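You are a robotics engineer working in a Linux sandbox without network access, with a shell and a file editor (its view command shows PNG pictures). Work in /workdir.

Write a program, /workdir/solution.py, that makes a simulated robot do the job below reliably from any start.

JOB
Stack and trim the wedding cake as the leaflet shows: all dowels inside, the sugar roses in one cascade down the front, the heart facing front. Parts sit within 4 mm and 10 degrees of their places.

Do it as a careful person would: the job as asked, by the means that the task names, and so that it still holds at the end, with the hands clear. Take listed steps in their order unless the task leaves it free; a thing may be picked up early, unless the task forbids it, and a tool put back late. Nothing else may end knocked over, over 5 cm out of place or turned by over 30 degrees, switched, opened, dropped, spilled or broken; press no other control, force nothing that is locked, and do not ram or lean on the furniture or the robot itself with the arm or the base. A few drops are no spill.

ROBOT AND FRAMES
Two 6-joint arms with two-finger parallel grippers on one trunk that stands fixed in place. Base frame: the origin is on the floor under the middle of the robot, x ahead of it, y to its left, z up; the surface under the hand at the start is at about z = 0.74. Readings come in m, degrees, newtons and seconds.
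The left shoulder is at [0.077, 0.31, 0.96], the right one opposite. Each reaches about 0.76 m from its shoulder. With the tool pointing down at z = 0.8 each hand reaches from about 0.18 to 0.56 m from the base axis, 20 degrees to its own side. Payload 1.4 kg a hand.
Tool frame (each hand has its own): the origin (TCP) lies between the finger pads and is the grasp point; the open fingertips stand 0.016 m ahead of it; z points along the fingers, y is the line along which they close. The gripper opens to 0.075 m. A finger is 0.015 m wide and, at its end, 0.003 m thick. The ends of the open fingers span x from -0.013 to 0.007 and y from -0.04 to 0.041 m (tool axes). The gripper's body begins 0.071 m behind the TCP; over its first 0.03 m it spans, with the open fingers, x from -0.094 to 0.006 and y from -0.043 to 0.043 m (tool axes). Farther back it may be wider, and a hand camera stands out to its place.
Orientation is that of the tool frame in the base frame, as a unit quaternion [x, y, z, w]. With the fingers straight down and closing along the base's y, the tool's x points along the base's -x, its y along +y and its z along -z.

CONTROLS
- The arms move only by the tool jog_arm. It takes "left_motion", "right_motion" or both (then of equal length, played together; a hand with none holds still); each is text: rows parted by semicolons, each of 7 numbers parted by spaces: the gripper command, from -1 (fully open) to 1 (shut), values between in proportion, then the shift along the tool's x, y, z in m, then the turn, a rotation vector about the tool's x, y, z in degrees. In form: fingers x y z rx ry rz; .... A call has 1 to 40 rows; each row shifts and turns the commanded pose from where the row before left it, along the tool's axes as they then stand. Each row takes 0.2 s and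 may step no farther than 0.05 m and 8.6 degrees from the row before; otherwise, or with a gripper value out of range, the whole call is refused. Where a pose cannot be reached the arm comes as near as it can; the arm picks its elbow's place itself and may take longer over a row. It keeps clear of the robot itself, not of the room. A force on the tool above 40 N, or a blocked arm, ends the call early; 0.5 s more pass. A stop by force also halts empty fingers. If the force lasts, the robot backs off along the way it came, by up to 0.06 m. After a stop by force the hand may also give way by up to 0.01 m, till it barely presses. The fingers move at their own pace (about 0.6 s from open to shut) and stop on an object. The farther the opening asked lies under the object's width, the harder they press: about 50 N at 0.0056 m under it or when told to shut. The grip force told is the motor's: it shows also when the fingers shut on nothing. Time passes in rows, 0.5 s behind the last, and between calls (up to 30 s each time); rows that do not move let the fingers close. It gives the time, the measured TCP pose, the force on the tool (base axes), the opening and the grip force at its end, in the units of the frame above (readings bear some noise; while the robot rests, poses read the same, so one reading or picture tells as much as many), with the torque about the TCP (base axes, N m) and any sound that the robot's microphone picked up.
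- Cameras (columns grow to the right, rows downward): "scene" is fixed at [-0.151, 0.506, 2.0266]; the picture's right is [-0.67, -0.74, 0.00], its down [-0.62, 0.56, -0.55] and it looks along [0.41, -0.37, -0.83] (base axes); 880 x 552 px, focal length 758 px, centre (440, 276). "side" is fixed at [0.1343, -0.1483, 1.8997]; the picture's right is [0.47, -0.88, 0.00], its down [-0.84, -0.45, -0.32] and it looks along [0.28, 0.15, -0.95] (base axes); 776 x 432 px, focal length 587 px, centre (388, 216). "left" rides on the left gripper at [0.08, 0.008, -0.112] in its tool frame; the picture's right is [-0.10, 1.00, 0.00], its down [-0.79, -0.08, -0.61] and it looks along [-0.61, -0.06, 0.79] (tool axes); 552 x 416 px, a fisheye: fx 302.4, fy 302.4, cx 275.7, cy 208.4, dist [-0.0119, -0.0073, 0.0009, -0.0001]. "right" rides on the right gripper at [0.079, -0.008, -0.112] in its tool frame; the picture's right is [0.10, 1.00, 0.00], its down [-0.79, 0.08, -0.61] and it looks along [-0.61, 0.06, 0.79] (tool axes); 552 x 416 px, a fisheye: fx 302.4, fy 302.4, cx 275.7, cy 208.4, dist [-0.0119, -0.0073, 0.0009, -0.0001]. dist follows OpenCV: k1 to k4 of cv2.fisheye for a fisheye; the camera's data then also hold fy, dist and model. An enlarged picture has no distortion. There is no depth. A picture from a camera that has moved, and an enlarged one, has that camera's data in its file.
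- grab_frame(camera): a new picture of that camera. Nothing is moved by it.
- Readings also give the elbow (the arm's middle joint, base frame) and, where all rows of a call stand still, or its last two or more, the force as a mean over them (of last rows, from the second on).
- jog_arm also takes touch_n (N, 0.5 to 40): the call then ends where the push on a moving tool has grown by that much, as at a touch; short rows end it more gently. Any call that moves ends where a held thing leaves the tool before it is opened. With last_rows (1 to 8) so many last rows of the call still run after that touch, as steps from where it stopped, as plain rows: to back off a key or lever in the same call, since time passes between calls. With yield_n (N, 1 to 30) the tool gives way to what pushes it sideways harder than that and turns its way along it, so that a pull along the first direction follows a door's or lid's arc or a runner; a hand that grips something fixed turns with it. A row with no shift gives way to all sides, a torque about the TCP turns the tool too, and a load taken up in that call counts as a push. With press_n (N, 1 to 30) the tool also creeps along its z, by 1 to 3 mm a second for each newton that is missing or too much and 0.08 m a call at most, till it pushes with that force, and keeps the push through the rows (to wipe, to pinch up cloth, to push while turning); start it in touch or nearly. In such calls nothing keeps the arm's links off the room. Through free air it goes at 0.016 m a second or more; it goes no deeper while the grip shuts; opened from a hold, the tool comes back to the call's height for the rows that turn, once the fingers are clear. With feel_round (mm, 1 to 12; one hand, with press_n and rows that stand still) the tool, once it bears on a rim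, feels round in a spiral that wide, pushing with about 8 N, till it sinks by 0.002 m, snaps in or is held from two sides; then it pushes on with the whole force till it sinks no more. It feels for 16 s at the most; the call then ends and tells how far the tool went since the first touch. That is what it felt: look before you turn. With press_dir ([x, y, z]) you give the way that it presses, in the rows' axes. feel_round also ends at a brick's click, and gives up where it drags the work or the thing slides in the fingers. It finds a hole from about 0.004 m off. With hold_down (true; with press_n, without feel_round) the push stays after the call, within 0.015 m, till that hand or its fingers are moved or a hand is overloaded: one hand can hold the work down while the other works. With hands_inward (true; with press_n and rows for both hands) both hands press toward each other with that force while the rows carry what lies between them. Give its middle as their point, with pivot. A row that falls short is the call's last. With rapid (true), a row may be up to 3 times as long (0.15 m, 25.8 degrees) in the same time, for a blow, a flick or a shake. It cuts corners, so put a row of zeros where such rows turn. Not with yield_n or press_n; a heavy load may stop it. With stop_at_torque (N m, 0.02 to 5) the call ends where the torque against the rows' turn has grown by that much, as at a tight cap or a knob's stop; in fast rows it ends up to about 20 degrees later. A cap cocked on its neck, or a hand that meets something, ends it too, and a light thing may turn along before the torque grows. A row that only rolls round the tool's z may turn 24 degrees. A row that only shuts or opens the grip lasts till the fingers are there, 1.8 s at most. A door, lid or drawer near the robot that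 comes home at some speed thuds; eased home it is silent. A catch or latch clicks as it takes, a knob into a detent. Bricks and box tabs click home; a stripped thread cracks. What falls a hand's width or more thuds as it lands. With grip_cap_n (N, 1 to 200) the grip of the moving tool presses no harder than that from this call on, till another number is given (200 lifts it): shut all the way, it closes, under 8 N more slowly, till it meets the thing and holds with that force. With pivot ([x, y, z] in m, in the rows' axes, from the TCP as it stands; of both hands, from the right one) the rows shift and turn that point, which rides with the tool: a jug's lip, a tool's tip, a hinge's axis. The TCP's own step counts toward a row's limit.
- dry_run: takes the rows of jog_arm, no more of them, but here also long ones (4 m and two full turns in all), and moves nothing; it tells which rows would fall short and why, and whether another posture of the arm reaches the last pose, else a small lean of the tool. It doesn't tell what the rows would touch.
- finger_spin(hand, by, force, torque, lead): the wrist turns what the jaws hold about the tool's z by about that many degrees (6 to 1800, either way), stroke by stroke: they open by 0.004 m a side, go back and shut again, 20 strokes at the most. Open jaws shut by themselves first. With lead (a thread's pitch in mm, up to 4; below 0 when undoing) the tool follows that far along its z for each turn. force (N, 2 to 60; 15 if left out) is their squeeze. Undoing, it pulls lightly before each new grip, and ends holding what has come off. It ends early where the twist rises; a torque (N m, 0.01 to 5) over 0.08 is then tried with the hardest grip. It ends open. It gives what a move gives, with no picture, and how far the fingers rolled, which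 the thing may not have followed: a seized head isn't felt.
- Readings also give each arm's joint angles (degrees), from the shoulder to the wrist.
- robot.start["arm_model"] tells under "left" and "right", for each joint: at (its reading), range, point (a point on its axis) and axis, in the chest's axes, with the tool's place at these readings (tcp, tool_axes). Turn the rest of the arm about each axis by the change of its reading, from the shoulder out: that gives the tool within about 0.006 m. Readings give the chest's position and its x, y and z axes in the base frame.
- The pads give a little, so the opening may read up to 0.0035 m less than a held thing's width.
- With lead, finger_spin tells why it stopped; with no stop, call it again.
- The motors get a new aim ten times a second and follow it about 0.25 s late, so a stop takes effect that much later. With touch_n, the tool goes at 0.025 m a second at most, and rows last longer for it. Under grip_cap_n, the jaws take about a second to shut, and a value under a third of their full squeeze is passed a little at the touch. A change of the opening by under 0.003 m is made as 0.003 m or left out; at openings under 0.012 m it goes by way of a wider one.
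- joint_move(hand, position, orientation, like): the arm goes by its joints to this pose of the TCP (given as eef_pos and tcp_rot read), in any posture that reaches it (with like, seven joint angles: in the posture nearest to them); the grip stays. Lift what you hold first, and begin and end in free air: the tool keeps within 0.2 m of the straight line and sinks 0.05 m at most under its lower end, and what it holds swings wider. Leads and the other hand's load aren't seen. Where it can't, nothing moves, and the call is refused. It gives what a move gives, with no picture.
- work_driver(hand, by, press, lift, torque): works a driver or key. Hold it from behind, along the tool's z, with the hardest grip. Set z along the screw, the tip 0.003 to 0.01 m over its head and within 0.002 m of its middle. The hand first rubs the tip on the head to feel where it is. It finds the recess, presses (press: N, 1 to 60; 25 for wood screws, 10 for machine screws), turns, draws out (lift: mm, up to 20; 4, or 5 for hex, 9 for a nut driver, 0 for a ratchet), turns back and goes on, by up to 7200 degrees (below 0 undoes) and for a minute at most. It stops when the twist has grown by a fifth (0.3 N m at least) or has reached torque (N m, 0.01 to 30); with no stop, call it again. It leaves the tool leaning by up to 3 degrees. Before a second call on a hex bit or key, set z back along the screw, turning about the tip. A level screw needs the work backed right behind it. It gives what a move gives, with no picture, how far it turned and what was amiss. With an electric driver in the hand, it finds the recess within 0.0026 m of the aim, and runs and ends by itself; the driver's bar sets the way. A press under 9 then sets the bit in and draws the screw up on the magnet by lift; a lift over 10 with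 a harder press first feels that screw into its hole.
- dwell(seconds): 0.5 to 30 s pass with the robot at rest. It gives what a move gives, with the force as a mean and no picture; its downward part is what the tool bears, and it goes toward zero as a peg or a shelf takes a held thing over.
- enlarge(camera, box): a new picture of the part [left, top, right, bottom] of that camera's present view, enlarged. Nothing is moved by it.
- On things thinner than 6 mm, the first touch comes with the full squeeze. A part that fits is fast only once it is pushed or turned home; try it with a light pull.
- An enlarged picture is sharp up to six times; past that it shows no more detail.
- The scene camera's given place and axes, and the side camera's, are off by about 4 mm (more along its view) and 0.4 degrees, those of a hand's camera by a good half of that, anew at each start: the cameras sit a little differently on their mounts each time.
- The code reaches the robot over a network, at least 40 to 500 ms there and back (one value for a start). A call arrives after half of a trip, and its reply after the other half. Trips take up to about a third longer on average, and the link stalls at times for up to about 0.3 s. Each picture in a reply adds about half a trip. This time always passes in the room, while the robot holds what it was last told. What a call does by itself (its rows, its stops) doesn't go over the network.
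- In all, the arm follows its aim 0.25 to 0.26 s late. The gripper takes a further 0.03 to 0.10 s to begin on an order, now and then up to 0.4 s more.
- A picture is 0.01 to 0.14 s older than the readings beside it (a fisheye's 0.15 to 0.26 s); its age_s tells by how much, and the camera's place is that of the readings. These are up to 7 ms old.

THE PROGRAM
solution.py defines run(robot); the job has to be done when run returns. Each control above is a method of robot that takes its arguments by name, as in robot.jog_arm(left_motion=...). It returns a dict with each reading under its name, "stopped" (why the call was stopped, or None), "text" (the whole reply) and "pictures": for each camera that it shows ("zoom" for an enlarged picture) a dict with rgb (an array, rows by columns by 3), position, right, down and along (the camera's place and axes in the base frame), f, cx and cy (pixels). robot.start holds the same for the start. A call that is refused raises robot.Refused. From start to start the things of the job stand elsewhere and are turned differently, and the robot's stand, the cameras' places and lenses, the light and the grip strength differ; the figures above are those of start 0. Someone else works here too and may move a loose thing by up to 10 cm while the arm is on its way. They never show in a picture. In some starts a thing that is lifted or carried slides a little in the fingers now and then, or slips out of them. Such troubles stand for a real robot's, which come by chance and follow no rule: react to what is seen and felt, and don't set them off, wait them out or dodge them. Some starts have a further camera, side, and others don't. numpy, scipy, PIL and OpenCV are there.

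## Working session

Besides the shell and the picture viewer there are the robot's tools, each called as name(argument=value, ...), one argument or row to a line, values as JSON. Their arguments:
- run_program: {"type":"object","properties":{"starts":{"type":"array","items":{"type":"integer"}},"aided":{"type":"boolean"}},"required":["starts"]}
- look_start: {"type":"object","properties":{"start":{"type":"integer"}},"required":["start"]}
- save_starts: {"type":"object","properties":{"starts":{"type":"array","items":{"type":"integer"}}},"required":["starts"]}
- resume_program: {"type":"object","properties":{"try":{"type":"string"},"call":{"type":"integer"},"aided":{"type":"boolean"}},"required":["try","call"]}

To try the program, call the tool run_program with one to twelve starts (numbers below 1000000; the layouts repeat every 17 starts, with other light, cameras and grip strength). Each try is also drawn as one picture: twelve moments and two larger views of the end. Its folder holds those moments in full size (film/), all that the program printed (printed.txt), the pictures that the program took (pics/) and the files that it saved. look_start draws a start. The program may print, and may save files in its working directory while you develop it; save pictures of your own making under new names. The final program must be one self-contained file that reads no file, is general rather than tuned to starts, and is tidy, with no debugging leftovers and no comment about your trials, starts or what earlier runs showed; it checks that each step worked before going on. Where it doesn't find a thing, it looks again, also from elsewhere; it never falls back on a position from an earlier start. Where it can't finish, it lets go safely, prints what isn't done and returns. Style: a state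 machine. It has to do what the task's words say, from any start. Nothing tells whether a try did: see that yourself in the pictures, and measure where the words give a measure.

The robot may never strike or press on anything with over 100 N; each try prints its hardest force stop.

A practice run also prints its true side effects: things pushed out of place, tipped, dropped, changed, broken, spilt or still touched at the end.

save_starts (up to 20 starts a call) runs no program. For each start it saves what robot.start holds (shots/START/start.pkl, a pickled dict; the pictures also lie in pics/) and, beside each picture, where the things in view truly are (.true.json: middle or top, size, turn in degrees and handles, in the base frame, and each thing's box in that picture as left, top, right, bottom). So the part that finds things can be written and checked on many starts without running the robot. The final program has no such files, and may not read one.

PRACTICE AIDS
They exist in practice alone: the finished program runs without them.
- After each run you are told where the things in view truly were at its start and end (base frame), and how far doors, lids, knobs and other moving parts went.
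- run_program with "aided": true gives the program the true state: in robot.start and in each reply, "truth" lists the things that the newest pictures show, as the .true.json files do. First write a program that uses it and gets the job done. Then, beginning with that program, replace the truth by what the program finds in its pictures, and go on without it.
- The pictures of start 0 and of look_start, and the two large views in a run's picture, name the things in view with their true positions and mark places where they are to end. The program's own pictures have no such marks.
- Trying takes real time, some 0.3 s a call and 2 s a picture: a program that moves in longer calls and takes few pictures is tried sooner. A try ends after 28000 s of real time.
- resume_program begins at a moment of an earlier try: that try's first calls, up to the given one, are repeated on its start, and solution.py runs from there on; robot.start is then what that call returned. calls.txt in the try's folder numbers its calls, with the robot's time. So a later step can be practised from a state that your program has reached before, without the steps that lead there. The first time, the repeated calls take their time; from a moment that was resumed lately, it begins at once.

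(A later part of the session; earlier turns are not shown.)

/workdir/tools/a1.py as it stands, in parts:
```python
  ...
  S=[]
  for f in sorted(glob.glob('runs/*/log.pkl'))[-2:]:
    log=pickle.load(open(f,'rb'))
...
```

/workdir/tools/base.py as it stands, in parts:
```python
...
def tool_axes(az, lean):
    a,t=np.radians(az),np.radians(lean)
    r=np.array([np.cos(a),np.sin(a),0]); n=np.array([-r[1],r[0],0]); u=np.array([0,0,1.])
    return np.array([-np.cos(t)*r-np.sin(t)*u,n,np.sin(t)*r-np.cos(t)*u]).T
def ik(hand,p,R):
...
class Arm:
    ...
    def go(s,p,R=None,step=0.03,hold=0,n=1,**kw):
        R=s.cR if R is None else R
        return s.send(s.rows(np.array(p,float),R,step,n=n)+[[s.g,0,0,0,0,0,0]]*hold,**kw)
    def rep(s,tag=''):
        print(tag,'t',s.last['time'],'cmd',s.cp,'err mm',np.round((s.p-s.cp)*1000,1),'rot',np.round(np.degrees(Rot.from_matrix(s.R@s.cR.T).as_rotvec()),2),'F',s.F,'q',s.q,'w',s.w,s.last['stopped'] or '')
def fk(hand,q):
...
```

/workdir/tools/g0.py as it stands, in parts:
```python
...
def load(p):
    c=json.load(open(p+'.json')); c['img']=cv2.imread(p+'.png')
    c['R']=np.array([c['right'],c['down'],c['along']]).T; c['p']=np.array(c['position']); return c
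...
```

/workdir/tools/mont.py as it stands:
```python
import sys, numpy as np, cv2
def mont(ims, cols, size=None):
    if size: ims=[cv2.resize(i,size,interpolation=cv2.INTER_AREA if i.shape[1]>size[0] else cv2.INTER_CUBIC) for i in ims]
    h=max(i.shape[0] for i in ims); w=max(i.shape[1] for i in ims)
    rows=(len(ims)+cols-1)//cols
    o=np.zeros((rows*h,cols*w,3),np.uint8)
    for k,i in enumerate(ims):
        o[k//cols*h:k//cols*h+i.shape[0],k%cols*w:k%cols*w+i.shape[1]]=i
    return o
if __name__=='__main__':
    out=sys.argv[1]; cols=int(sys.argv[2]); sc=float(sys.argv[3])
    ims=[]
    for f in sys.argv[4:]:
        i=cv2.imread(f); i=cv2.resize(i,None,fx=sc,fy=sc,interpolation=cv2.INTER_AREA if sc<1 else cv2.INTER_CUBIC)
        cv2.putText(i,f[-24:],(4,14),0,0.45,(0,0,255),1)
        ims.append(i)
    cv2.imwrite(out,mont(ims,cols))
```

View /workdir/my/m1.png

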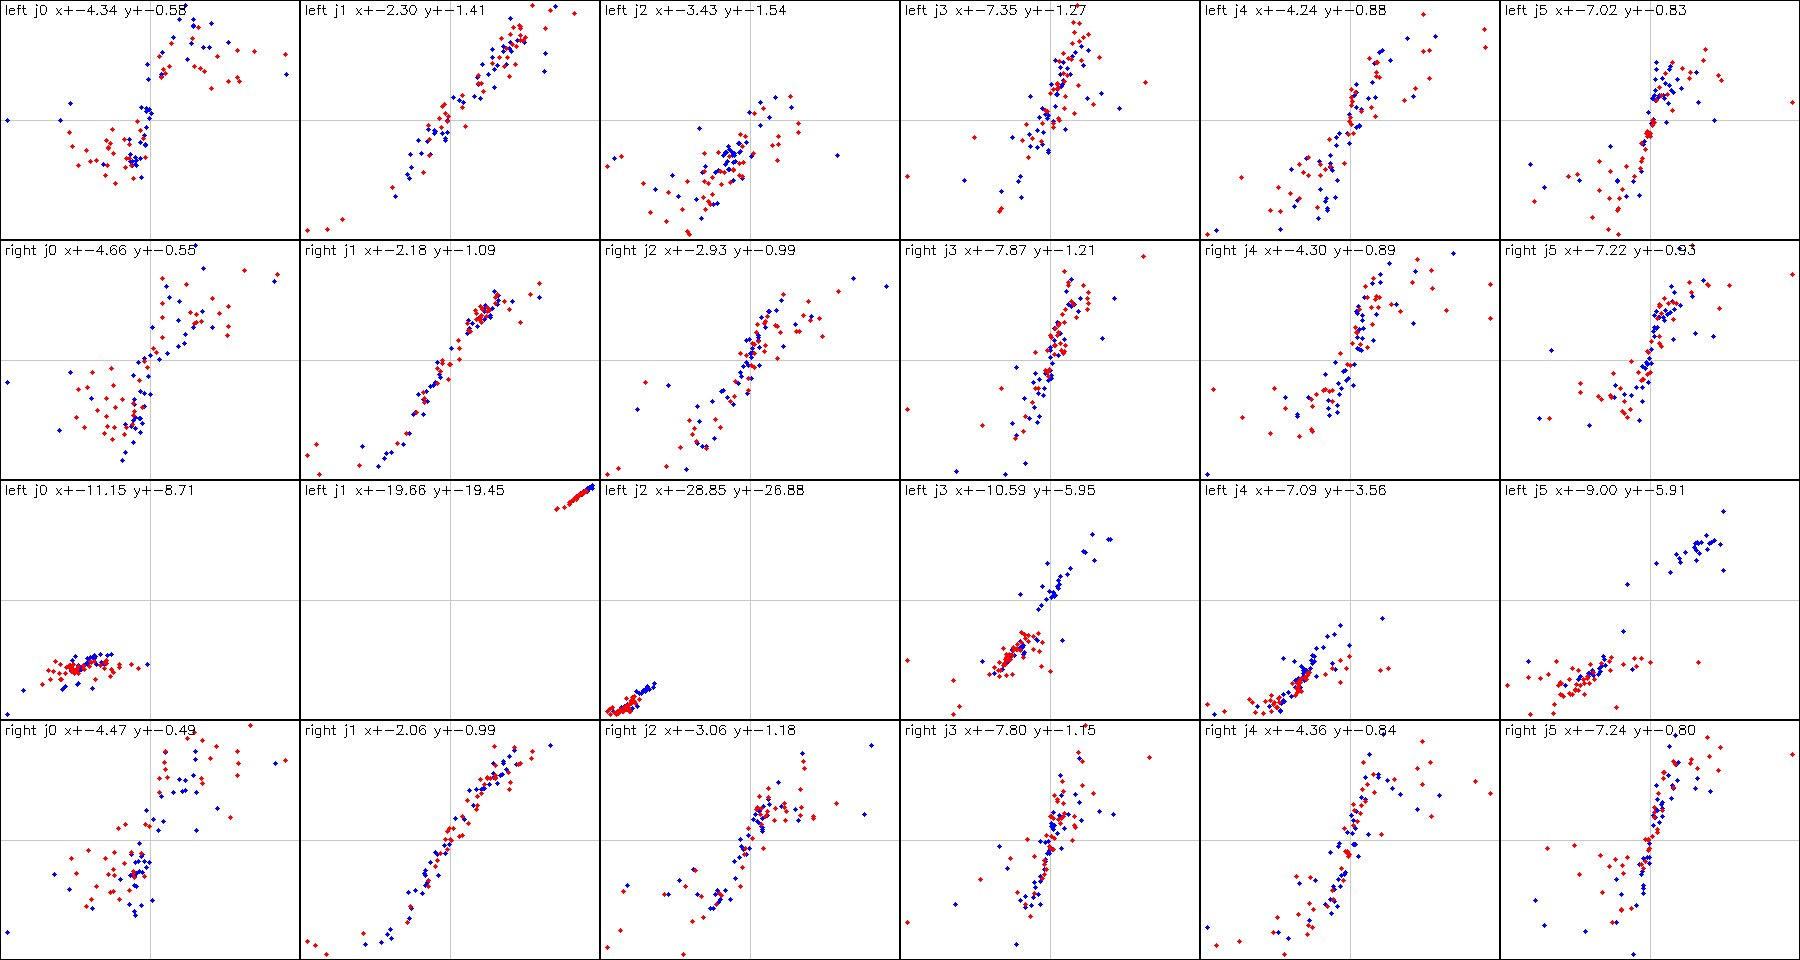

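```bash
cd /workdir; cat > tools/e1.py <<'E'
def run(robot):
    log=[]
    for hand,sg in (('left',1),):
        L=Arm(robot,hand); rng=np.random.default_rng(0)
        az=-45 if sg>0 else 30
        L.go([0.33,0.2*sg,1.05],tool_axes(-20*sg,30))
        P=np.array([0.44,-0.095,0.95]); R=tool_axes(az,35)
        L.go(P,R); q0=ik(hand,P,R)[0]; q=q0.copy()
        for j in range(5):
            st=[0.1,0.15,0.15,0.2,0.2][j]
            for s in [-1]*24+[1]*24:
                q[j]+=s*st
                p,R=fk(hand,q); L.go(p,R)
                log.append(dict(hand=hand,qc=q.copy(),p=L.p,R=L.R,q=L.q,F=L.F,j=j,t=L.last['time'],pic=robot.grab_frame(camera=hand)['pictures'][hand] if len(log)%3==0 else None))
    pickle.dump(log,open('log.pkl','wb'))
E
cat tools/base.py tools/e1.py > solution.py
```

```text
(no output)
```

run_program(
  starts=[0],
)

```text
start 0: the program ran to its end; ended at 296 s after 322 calls; force stops 0; side effects: none; picture: runs/006_start0/film.png
truly, at the start (base frame, m): long dowel middle [0.578, 0.251, 0.786], turned -82.0 degrees; long dowel middle [0.585, 0.202, 0.786], turned -82.0 degrees; long dowel middle [0.592, 0.152, 0.786], turned -82.0 degrees; long dowel middle [0.599, 0.103, 0.786], turned -82.0 degrees; medium cake tier middle [0.388, 0.21, 0.786], turned 90.0 degrees; short dowel middle [0.532, 0.219, 0.777], turned -82.0 degrees; short dowel middle [0.539, 0.17, 0.777], turned -82.0 degrees; short dowel middle [0.546, 0.12, 0.777], turned -82.0 degrees; small cake tier middle [0.375, -0.352, 0.78], turned -147.0 degrees; blue sugar rose middle [0.599, -0.29, 0.775], turned -96.0 degrees; pink sugar rose middle [0.592, -0.349, 0.775], turned -96.0 degrees; blue sugar rose middle [0.586, -0.409, 0.775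], turned -96.0 degrees; pink sugar rose middle [0.542, -0.314, 0.775], turned -96.0 degrees; blue sugar rose middle [0.535, -0.373, 0.775], turned -96.0 degrees; heart topper middle [0.457, -0.537, 0.78], turned 138.0 degrees; sugar flower block middle [0.565, -0.346, 0.754], turned -96.0 degrees
truly, at the end (base frame, m): long dowel middle [0.578, 0.251, 0.786], turned -82.0 degrees; long dowel middle [0.585, 0.202, 0.786], turned -82.0 degrees; long dowel middle [0.592, 0.152, 0.786], turned -82.0 degrees; long dowel middle [0.599, 0.103, 0.786], turned -82.0 degrees; medium cake tier middle [0.388, 0.21, 0.786], turned 90.0 degrees; short dowel middle [0.532, 0.219, 0.777], turned -82.0 degrees; short dowel middle [0.539, 0.17, 0.777], turned -82.0 degrees; short dowel middle [0.546, 0.12, 0.777], turned -82.0 degrees; small cake tier middle [0.375, -0.352, 0.78], turned -147.0 degrees; blue sugar rose middle [0.599, -0.29, 0.775], turned -96.0 degrees; pink sugar rose middle [0.592, -0.349, 0.775], turned -96.0 degrees; blue sugar rose middle [0.586, -0.409, 0.775], turned -96.0 degrees; pink sugar rose middle [0.542, -0.314, 0.775], turned -96.0 degrees; blue sugar rose middle [0.535, -0.373, 0.775], turned -96.0 degrees; heart topper middle [0.457, -0.537, 0.78], turned 138.0 degrees; large cake tier middle [0.45, -0.1, 0.81], turned -90.0 degrees
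```

```bash
cd /workdir; cat > tools/a2.py <<'E'
import sys; sys.path.insert(0,'tools')
from base import *
import glob
from mont import mont
def lines(ys,title,W=900,H=260):
    im=np.full((H,W,3),255,np.uint8); lo=min(np.nanmin(y) for y in ys); hi=max(np.nanmax(y) for y in ys)+1e-9
    for y,c in zip(ys,[(0,0,0),(255,0,0),(0,0,255),(0,160,0),(160,0,160),(0,160,160)]):
        for k,v in enumerate(y):
            if np.isfinite(v): cv2.circle(im,(int(5+k*(W-10)/len(y)),int(H-5-(v-lo)/(hi-lo)*(H-25))),2,c,-1)
    cv2.putText(im,f'{title} {lo:.2f}..{hi:.2f}',(4,14),0,0.45,(0,0,0)); cv2.rectangle(im,(0,0),(W-1,H-1),(0,0,0)); return im
if __name__=='__main__':
    l=pickle.load(open(sorted(glob.glob('runs/*/log.pkl'))[-1],'rb'))
    qc=np.array([e['qc'] for e in l]); q=np.array([ik('left',e['p'],e['R'])[0] for e in l]); qr=np.array([e['q'] for e in l])[:,[0,1,3,4,5,6]]
    qr[:,0]*=-1; qr[:,4]-=90; qr[:,5]*=-1
    cv2.imwrite('my/m1.png',mont([lines([qc[:,j],q[:,j],qr[:,j]],f'j{j}') for j in range(6)],2))
E
python3 tools/a2.py
```

```text
(no output)
```

View /workdir/my/m1.png

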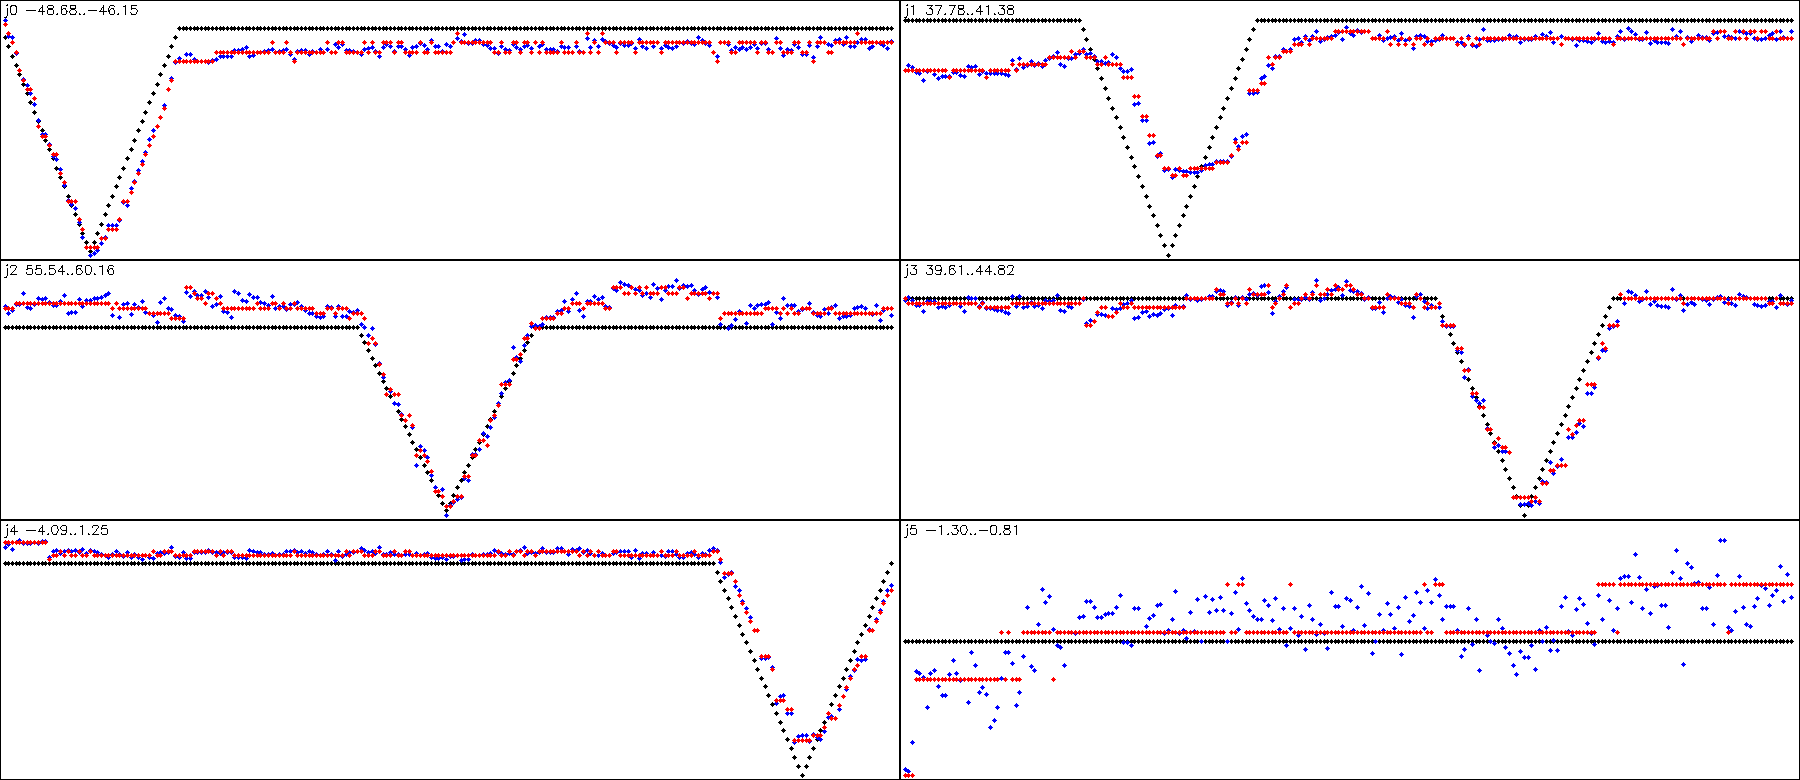

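```bash
cd /workdir; cat >> tools/base.py <<'E'
def aim(robot,cam,P,half,pic=None):
    """enlarge around base point P"""
    c=pic or robot.grab_frame(camera=cam)['pictures'][cam]
    v=np.array([c['right'],c['down'],c['along']])@(np.array(P)-c['position'])
    if c.get('model')=='fisheye':
        th=np.arctan2(np.hypot(v[0],v[1]),v[2]); k=c['f']*th/np.hypot(v[0],v[1])
    else: k=c['f']/v[2]
    u,w=c['cx']+k*v[0],c['cy']+k*v[1]; H,W=c['rgb'].shape[:2]
    box=[max(0,u-half),max(0,w-half),min(W,u+half),min(H,w+half)]
    try: return robot.enlarge(camera=cam,box=[int(b) for b in box])['pictures']['zoom']
    except Exception as e: print('aim',e)
def settle(A,T,n=3):
    for i in range(n): A.go(A.cp+(np.array(T)-A.p)*0.7)
E
cat > tools/e1.py <<'E'
def run(robot):
    L=Arm(robot,'left'); Q=Arm(robot,'right')
    L.go([0.40,0.3,1.0],tool_axes(-10,30))
    R=tool_axes(-8,35); G=np.array([0.578,0.251,0.812])
    L.go(G+[0,0,0.07],R); aim(robot,'left',G,100)
    L.g=0; L.go(G+[0,0,0.01],step=0.02); settle(L,G); L.rep('at dowel'); aim(robot,'left',G,60)
    L.g=1; L.go(L.cp,n=4); L.rep('grip'); aim(robot,'left',G-[0,0,0.02],100)
    L.go(L.cp+[0,0,0.1],step=0.015); L.rep('up'); aim(robot,'left',L.p-[0,0,0.02],100); aim(robot,'left',L.p-[0,0,0.06],40)
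    S=np.array([0.36,0.03,1.05]); L.go(S,tool_axes(-40,35))
    Q.go([0.3,-0.3,1.05],tool_axes(20,30))
    Q.go([0.26,-0.14,1.10],tool_axes(50,52)); Q.rep()
    aim(robot,'right',S,150); aim(robot,'right',S-[0,0,0.02],70);  aim(robot,'right',S-[0,0,0.06],30)
    aim(robot,'scene',S,130); aim(robot,'side',S,130)
    # rose
    Q.go([0.35,-0.3,1.0],tool_axes(0,30))
    R=tool_axes(-5,30); G=np.array([0.535,-0.373,0.792])
    Q.go(G+[0,0,0.07],R); aim(robot,'right',G,100)
    Q.g=-0.4; Q.go(G+[0,0,0.01],step=0.02); settle(Q,G); Q.rep('at rose'); aim(robot,'right',G,60)
    Q.g=1; Q.go(Q.cp,n=7,grip_cap_n=10); Q.rep('grip'); print(Q.last['text']); aim(robot,'right',G,60)
    Q.go(Q.cp+[0,0,0.1],step=0.015); Q.rep('up'); aim(robot,'right',Q.p-[0,0,0.015],70); aim(robot,'right',Q.p-[0,0,0.035],30)
    L.go([0.3,0.14,1.12],tool_axes(-60,52))
    S=np.array([0.36,-0.06,1.07]); Q.go([0.35,-0.3,1.05]); Q.go(S,tool_axes(20,35))
    aim(robot,'left',S,150); aim(robot,'left',S-[0,0,0.02],50)
    aim(robot,'scene',S,130); aim(robot,'side',S,130)
E
cat tools/base.py tools/e1.py > solution.py
```

```text
(no output)
```

run_program(
  starts=[0],
)

```text
start 0: the program ran to its end; ended at 63 s after 60 calls; force stops 0; side effects: dowel bottom is still touched; sugar rose is still touched; picture: runs/007_start0/film.png
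truly, at the start (base frame, m): long dowel middle [0.578, 0.251, 0.786], turned -82.0 degrees; long dowel middle [0.585, 0.202, 0.786], turned -82.0 degrees; long dowel middle [0.592, 0.152, 0.786], turned -82.0 degrees; long dowel middle [0.599, 0.103, 0.786], turned -82.0 degrees; medium cake tier middle [0.388, 0.21, 0.786], turned 90.0 degrees; short dowel middle [0.532, 0.219, 0.777], turned -82.0 degrees; short dowel middle [0.539, 0.17, 0.777], turned -82.0 degrees; short dowel middle [0.546, 0.12, 0.777], turned -82.0 degrees; small cake tier middle [0.375, -0.352, 0.78], turned -147.0 degrees; blue sugar rose middle [0.599, -0.29, 0.775], turned -96.0 degrees; pink sugar rose middle [0.592, -0.349, 0.775], turned -96.0 degrees; blue sugar rose middle [0.586, -0.409, 0.775], turned -96.0 degrees; pink sugar rose middle [0.542, -0.314, 0.775], turned -96.0 degrees; blue sugar rose middle [0.535, -0.373, 0.775], turned -96.0 degrees; heart topper middle [0.457, -0.537, 0.78], turned 138.0 degrees; sugar flower block middle [0.565, -0.346, 0.754], turned -96.0 degrees
truly, at the end (base frame, m): long dowel middle [0.303, 0.126, 1.097], turned -134.0 degrees; long dowel middle [0.58, 0.202, 0.786], turned -79.0 degrees; long dowel middle [0.59, 0.153, 0.786], turned -79.0 degrees; long dowel middle [0.599, 0.104, 0.786], turned -79.0 degrees; medium cake tier middle [0.388, 0.21, 0.786], turned 90.0 degrees; short dowel middle [0.526, 0.218, 0.777], turned -79.0 degrees; short dowel middle [0.536, 0.169, 0.777], turned -79.0 degrees; short dowel middle [0.545, 0.12, 0.777], turned -79.0 degrees; small cake tier middle [0.375, -0.352, 0.78], turned -147.0 degrees; blue sugar rose middle [0.599, -0.29, 0.775], turned -97.0 degrees; pink sugar rose middle [0.592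, -0.349, 0.775], turned -97.0 degrees; blue sugar rose middle [0.585, -0.409, 0.775], turned -97.0 degrees; pink sugar rose middle [0.541, -0.313, 0.775], turned -97.0 degrees; blue sugar rose middle [0.359, -0.056, 1.053], turned -72.0 degrees; heart topper middle [0.457, -0.537, 0.78], turned 138.0 degrees; large cake tier middle [0.45, -0.1, 0.81], turned -90.0 degrees
at dowel t 10.3 cmd [0.5758 0.2511 0.8034] err mm [ 2.1 -0.6  7.9] rot [-0.1  -0.48 -0.56] F [-0.2  1.1  1.9] q [ 5.  42.   0.  91.  11.5 88.  -2.8] w 0.038 
grip t 13.2 cmd [0.5758 0.2511 0.8034] err mm [ 2.6 -0.3  7.8] rot [-0.04 -0.74 -0.42] F [0.4 0.2 3. ] q [ 5.  42.   0.  91.2 11.2 88.1 -2.8] w 0.0104 
up t 16.4 cmd [0.5758 0.2511 0.9034] err mm [ -2.5   0.  -13.4] rot [ 0.2   1.17 -0.38] F [-1.1 -0.1 -2.7] q [ 5.1 35.6  0.  82.1 28.5 88.1 -2.7] w 0.0104 
 t 25.9 cmd [ 0.26 -0.14  1.1 ] err mm [-1.6  1.4 -0.6] rot [-0.03  0.61  0.56] F [ 2.6 -0.1  4.8] q [ 31.3 -34.2   0.  112.9  51.4  74.7 -11.9] w 0.075 
at rose t 41.6 cmd [ 0.5336 -0.3727  0.7855] err mm [ 0.6 -0.3  6.4] rot [-0.45 -0.03  0.02] F [-0.7  0.4  0.9] q [-8.9 39.7  0.  98.2 12.1 88.4 -3.6] w 0.053 
grip t 46.5 cmd [ 0.5336 -0.3727  0.7855] err mm [ 1.2 -0.3  5.6] rot [-0.23 -0.15  0.08] F [-0.5  1.1  1.5] q [-9.  39.8  0.  98.2 11.8 88.2 -3.7] w 0.0296 
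time: 46.5
left_eef_pos: [0.359, 0.0285, 1.0454]
left_tcp_rot: [0.33, 0.896, -0.104, 0.279]
left_force: [0.8, -1.1, -1.4]
left_mean force: [0.29, 0.31, -1.49]
left_torque: [-0.01, -0.03, -0.03]
left_grip_width: 0.0104
left_finger_force: 49.6
left_joint angles: [42.5, 7.8, 0.0, 85.3, 52.3, 91.0, 1.8]
left_elbow: [0.1009, 0.2619, 1.222]
right_eef_pos: [0.5348, -0.373, 0.7911]
right_tcp_rot: [0.041, 0.965, -0.013, 0.26]
right_force: [-0.5, 1.1, 1.5]
right_mean force: [-1.25, 0.58, 1.5]
right_torque: [-0.03, 0.08, 0.01]
right_grip_width: 0.0296
right_finger_force: 8.1
right_joint angles: [-9.0, 39.8, 0.0, 98.2, 11.8, 88.2, -3.7]
right_elbow: [0.2471, -0.33, 1.1631]
right joints allow a turn about the tool's z of: [120.0, -110.0]
chest position: [-0.0001, 0.0, 0.9599]
chest axes: [[1.0, 0.0, 0.0], [0.0, 1.0, 0.0], [0.0, 0.0, 1.0]]
up t 49.6 cmd [ 0.5336 -0.3727  0.8855] err mm [ -2.8   1.3 -11.9] rot [-0.05  1.37  0.1 ] F [ 0.8  0.7 -2.2] q [-8.9 32.   0.  89.9 29.5 88.2 -3.6] w 0.0296
```

```bash
cd /workdir; R=$(ls -d runs/* | tail -1); cat $R/printed.txt | cut -c1-300; ls $R/pics/*.png | tr '\n' ' '; python3 - <<E
import sys,glob,cv2; sys.path.insert(0,'tools')
from mont import mont
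fs=sorted(glob.glob('$R/pics/*zoom.png'))
ims=[cv2.imread(f) for f in fs]; ims=[i[:552,(i.shape[1]-552)//2:][:,:552] for i in ims]
cv2.imwrite('my/m1.png',mont(ims[:10],4,(460,460))); cv2.imwrite('my/m2.png',mont(ims[10:],4,(460,460)))
E
```

```text
at dowel t 10.3 cmd [0.5758 0.2511 0.8034] err mm [ 2.1 -0.6  7.9] rot [-0.1  -0.48 -0.56] F [-0.2  1.1  1.9] q [ 5.  42.   0.  91.  11.5 88.  -2.8] w 0.038 
grip t 13.2 cmd [0.5758 0.2511 0.8034] err mm [ 2.6 -0.3  7.8] rot [-0.04 -0.74 -0.42] F [0.4 0.2 3. ] q [ 5.  42.   0.  91.2 11.2 88.1 -2.8] w 0.0104 
up t 16.4 cmd [0.5758 0.2511 0.9034] err mm [ -2.5   0.  -13.4] rot [ 0.2   1.17 -0.38] F [-1.1 -0.1 -2.7] q [ 5.1 35.6  0.  82.1 28.5 88.1 -2.7] w 0.0104 
 t 25.9 cmd [ 0.26 -0.14  1.1 ] err mm [-1.6  1.4 -0.6] rot [-0.03  0.61  0.56] F [ 2.6 -0.1  4.8] q [ 31.3 -34.2   0.  112.9  51.4  74.7 -11.9] w 0.075 
at rose t 41.6 cmd [ 0.5336 -0.3727  0.7855] err mm [ 0.6 -0.3  6.4] rot [-0.45 -0.03  0.02] F [-0.7  0.4  0.9] q [-8.9 39.7  0.  98.2 12.1 88.4 -3.6] w 0.053 
grip t 46.5 cmd [ 0.5336 -0.3727  0.7855] err mm [ 1.2 -0.3  5.6] rot [-0.23 -0.15  0.08] F [-0.5  1.1  1.5] q [-9.  39.8  0.  98.2 11.8 88.2 -3.7] w 0.0296 
time: 46.5
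left_eef_pos: [0.359, 0.0285, 1.0454]
left_tcp_rot: [0.33, 0.896, -0.104, 0.279]
left_force: [0.8, -1.1, -1.4]
left_mean force: [0.29, 0.31, -1.49]
left_torque: [-0.01, -0.03, -0.03]
left_grip_width: 0.0104
left_finger_force: 49.6
left_joint angles: [42.5, 7.8, 0.0, 85.3, 52.3, 91.0, 1.8]
left_elbow: [0.1009, 0.2619, 1.222]
right_eef_pos: [0.5348, -0.373, 0.7911]
right_tcp_rot: [0.041, 0.965, -0.013, 0.26]
right_force: [-0.5, 1.1, 1.5]
right_mean force: [-1.25, 0.58, 1.5]
right_torque: [-0.03, 0.08, 0.01]
right_grip_width: 0.0296
right_finger_force: 8.1
right_joint angles: [-9.0, 39.8, 0.0, 98.2, 11.8, 88.2, -3.7]
right_elbow: [0.2471, -0.33, 1.1631]
right joints allow a turn about the tool's z of: [120.0, -110.0]
chest position: [-0.0001, 0.0, 0.9599]
chest axes: [[1.0, 0.0, 0.0], [0.0, 1.0, 0.0], [0.0, 0.0, 1.0]]
up t 49.6 cmd [ 0.5336 -0.3727  0.8855] err mm [ -2.8   1.3 -11.9] rot [-0.05  1.37  0.1 ] F [ 0.8  0.7 -2.2] q [-8.9 32.   0.  89.9 29.5 88.2 -3.6] w 0.0296 
runs/007_start0/pics/000_left.png runs/007_start0/pics/000_right.png runs/007_start0/pics/000_scene.png runs/007_start0/pics/000_side.png runs/007_start0/pics/003_left.png runs/007_start0/pics/004_zoom.png runs/007_start0/pics/010_left.png runs/007_start0/pics/012_zoom.png runs/007_start0/pics/014_left.png runs/007_start0/pics/015_zoom.png runs/007_start0/pics/018_left.png runs/007_start0/pics/019_zoom.png runs/007_start0/pics/020_left.png runs/007_start0/pics/021_zoom.png runs/007_start0/pics/026_right.png runs/007_start0/pics/027_zoom.png runs/007_start0/pics/029_right.png runs/007_start0/pics/030_zoom.png runs/007_start0/pics/031_right.png runs/007_start0/pics/032_zoom.png runs/007_start0/pics/033_scene.png runs/007_start0/pics/034_zoom.png runs/007_start0/pics/035_side.png runs/007_start0/pics/036_zoom.png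 runs/007_start0/pics/040_right.png runs/007_start0/pics/041_zoom.png runs/007_start0/pics/047_right.png runs/007_start0/pics/048_zoom.png runs/007_start0/pics/050_right.png runs/007_start0/pics/052_zoom.png runs/007_start0/pics/054_right.png runs/007_start0/pics/055_zoom.png runs/007_start0/pics/056_right.png runs/007_start0/pics/057_zoom.png runs/007_start0/pics/063_left.png runs/007_start0/pics/064_zoom.png runs/007_start0/pics/065_left.png runs/007_start0/pics/066_zoom.png runs/007_start0/pics/067_scene.png runs/007_start0/pics/068_zoom.png runs/007_start0/pics/069_side.png runs/007_start0/pics/070_zoom.png 
```

View /workdir/my/m1.png

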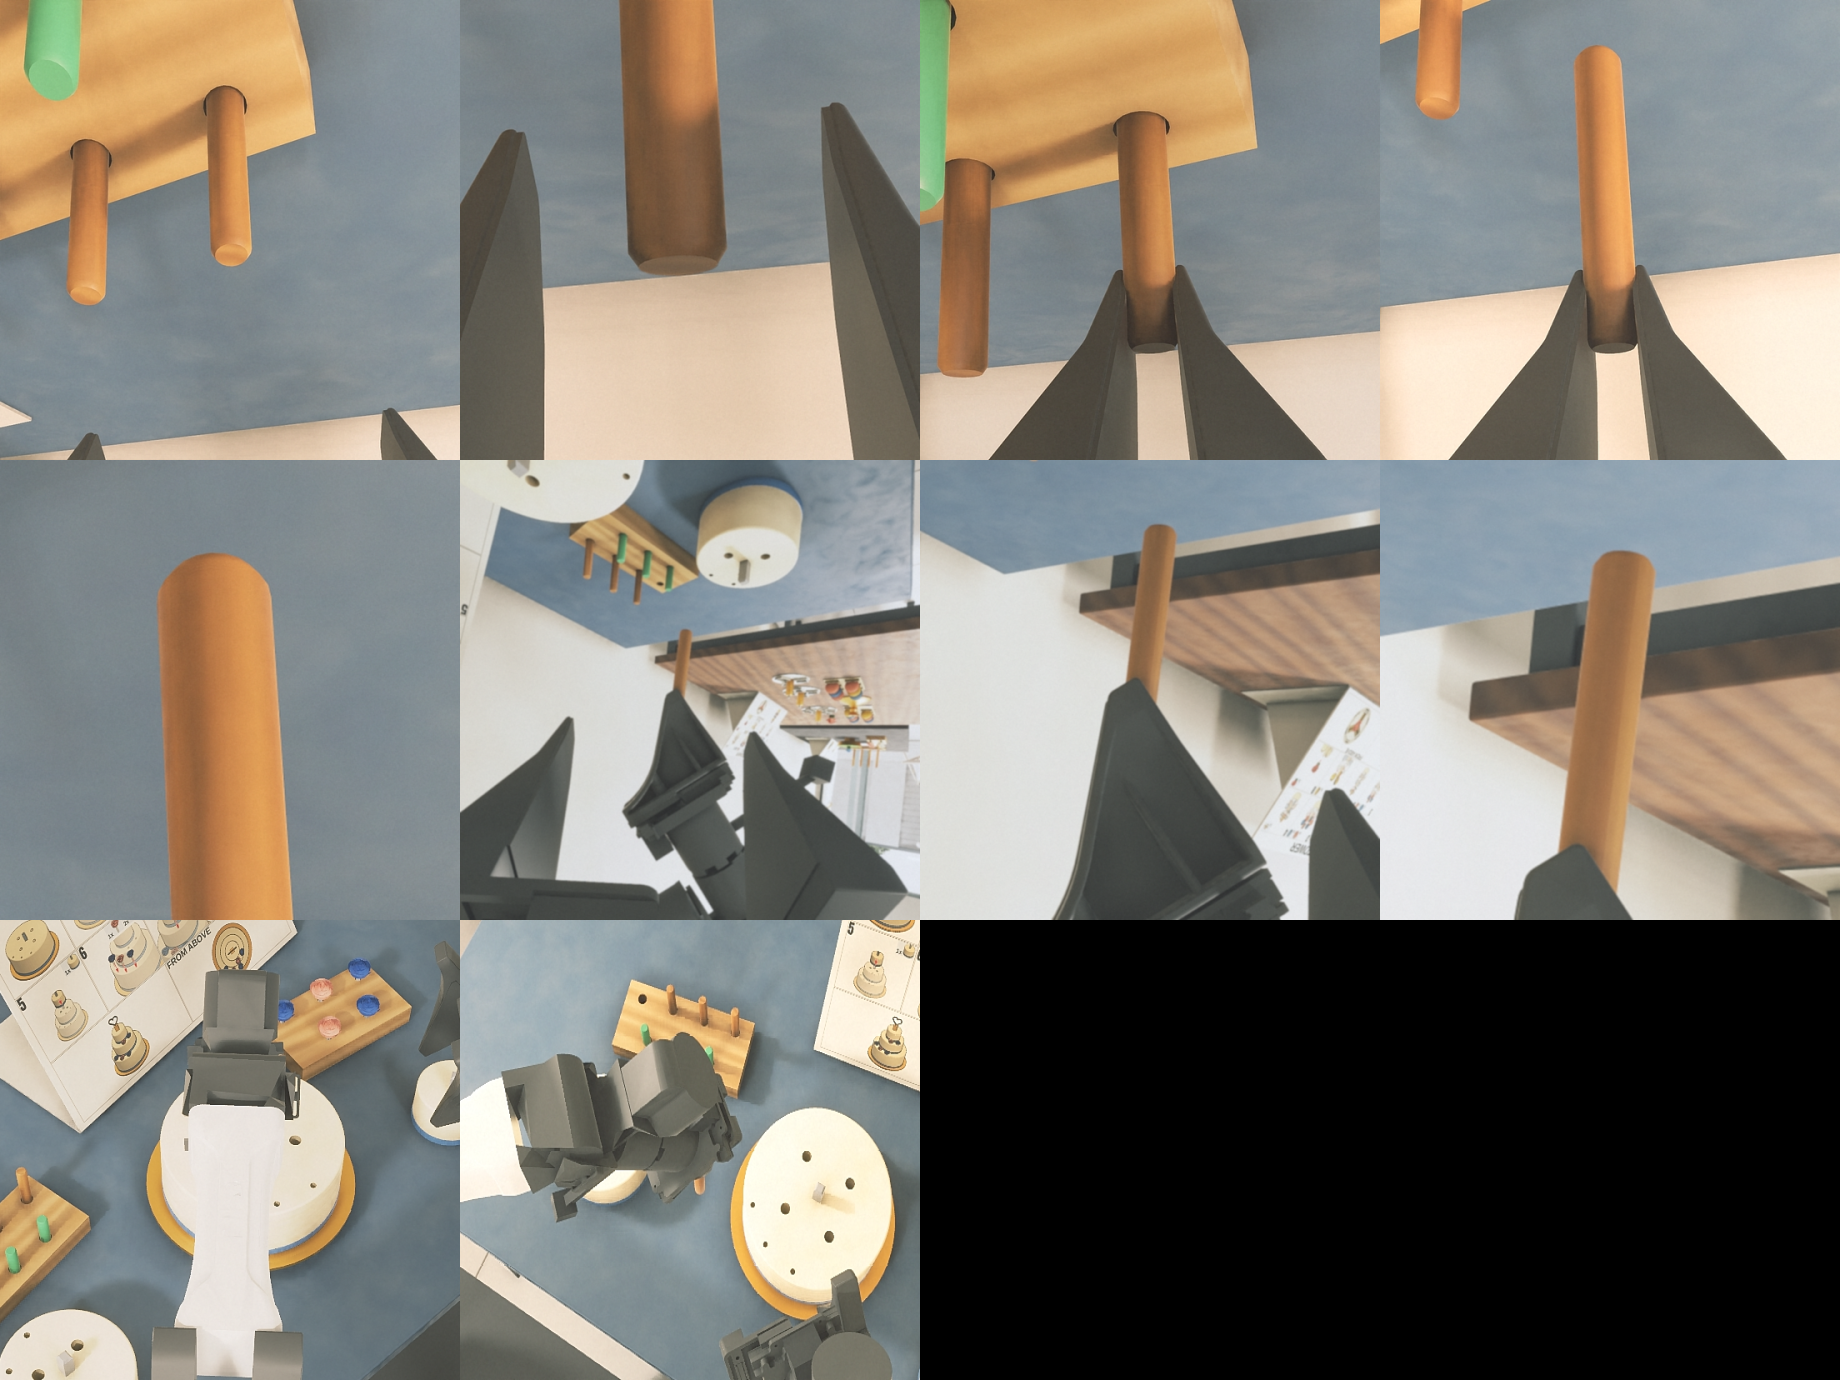

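View /workdir/my/m2.png

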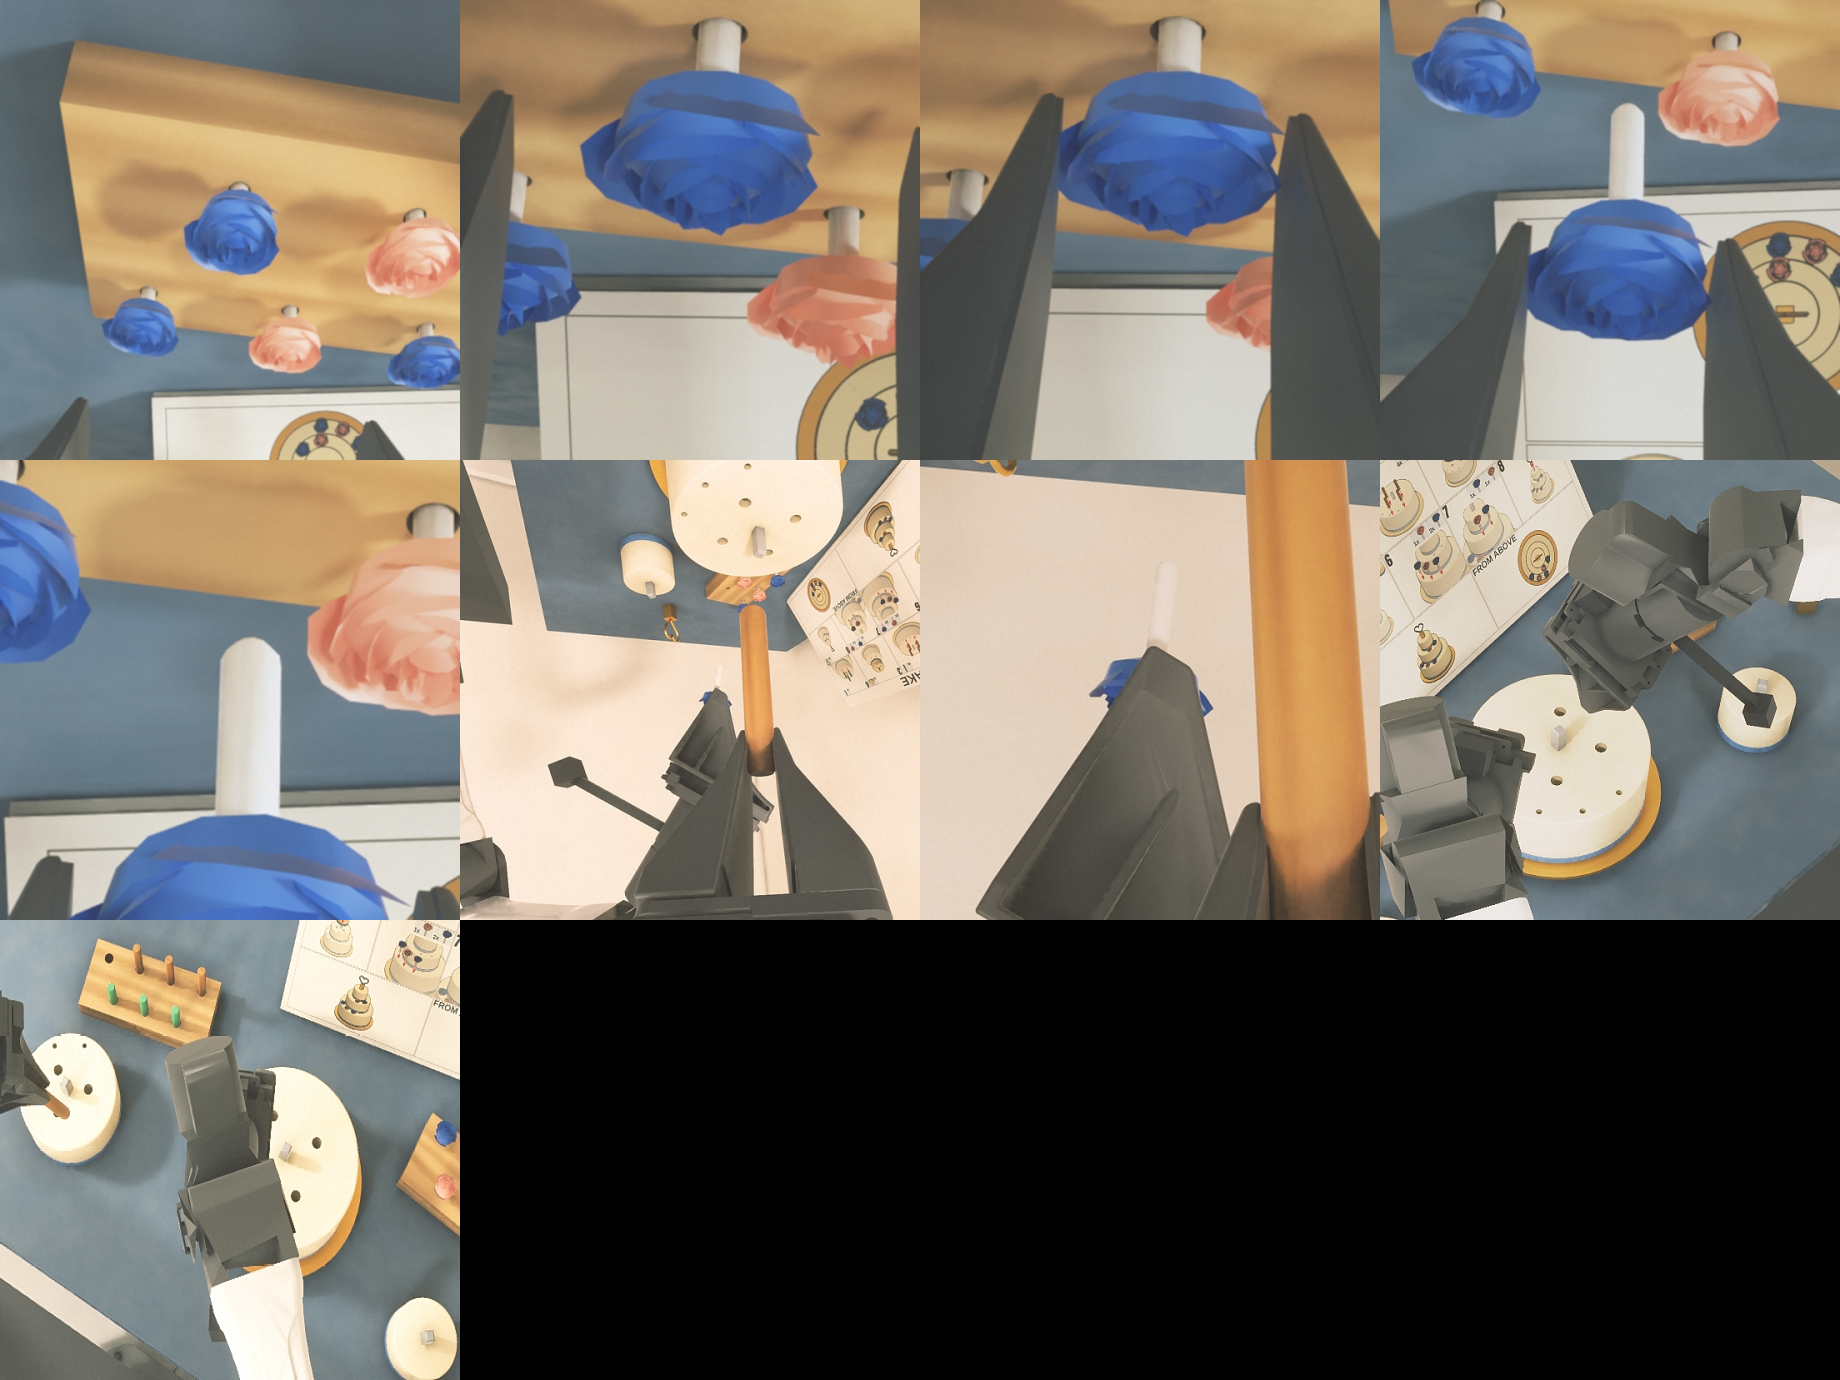

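```bash
cd /workdir; cat > tools/e1.py <<'E'
def run(robot):
    L=Arm(robot,'left'); Q=Arm(robot,'right')
    def pick(A,G,az,lean,g=-0.2,**kw):
        G=np.array(G); A.g=g
        A.go(G+[0,0,0.1],tool_axes(az,lean)); aim(robot,A.hand,G,130)
        A.go(G+[0,0,0.01],step=0.02); settle(A,G); A.rep('at'); aim(robot,A.hand,G,90)
        A.g=1; A.go(A.cp,n=6,**kw); A.rep('grip')
        A.go(A.cp+[0,0,0.12],step=0.015,hold=3); A.rep('up'); print(A.last[A.hand+'_mean force']); aim(robot,A.hand,A.p-[0,0,0.03],170)
    def put(A,G,az,lean):
        G=np.array(G); A.go(G+[0,0,0.2],tool_axes(az,lean)); A.go(G+[0,0,0.02]); A.go(G-[0,0,0.005],step=0.004); A.rep('put'); A.g=-0.3; A.go(A.cp,n=3); A.go(G+[0,0,0.2])
    G=[0.388,0.21,0.822]
    pick(L,G,0,25)
    L.go([0.388,0.21,1.1]); S=np.array([0.45,0.0,1.16]); L.go(S,tool_axes(-40,35)); L.rep()
    Q.go([0.3,-0.3,1.05],tool_axes(20,30))
    Q.go([0.42,-0.13,0.99],tool_axes(50,78)); Q.rep()
    aim(robot,'right',S-[0,0,0.08],130); aim(robot,'right',S-[0,0,0.08],30)
    Q.go([0.3,-0.3,1.05],tool_axes(20,30))
    L.go([0.388,0.21,1.1]); put(L,G,0,25)
    for G,az in (([0.375,-0.352,0.81],33),([0.457,-0.537,0.765],-42)):
        pick(Q,G,az,25)
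        Q.go([0.375,-0.352,1.1]); S=np.array([0.45,-0.06,1.16]); Q.go(S,tool_axes(30,35))
        L.go([0.42,0.06,1.0],tool_axes(-60,78)); L.rep()
        dz=0.07 if az>0 else 0.025
        aim(robot,'left',S-[0,0,dz],100); aim(robot,'left',S-[0,0,dz],30)
        L.go([0.3,0.3,1.05],tool_axes(-20,30))
        Q.go([0.375,-0.352,1.1]); put(Q,G,az,25)
E
cat tools/base.py tools/e1.py > solution.py
cat > tools/zm.py <<'E'
import sys,glob,cv2; sys.path.insert(0,'tools')
from mont import mont
R=sorted(glob.glob('runs/*'))[-1] if len(sys.argv)<2 or sys.argv[1]=='-' else sys.argv[1]
fs=sorted(glob.glob(R+'/pics/*zoom.png'))
if len(sys.argv)>2: fs=eval('fs['+sys.argv[2]+']')
ims=[]
for f in fs:
    i=cv2.imread(f); i=cv2.resize(i[:552,(i.shape[1]-552)//2:][:,:552],(400,400),interpolation=cv2.INTER_AREA)
    cv2.putText(i,f[-12:-9],(4,14),0,0.5,(0,0,255),1); ims.append(i)
cv2.imwrite('my/m1.png',mont(ims,5 if len(ims)>8 else 4))
E
```

```text
(no output)
```

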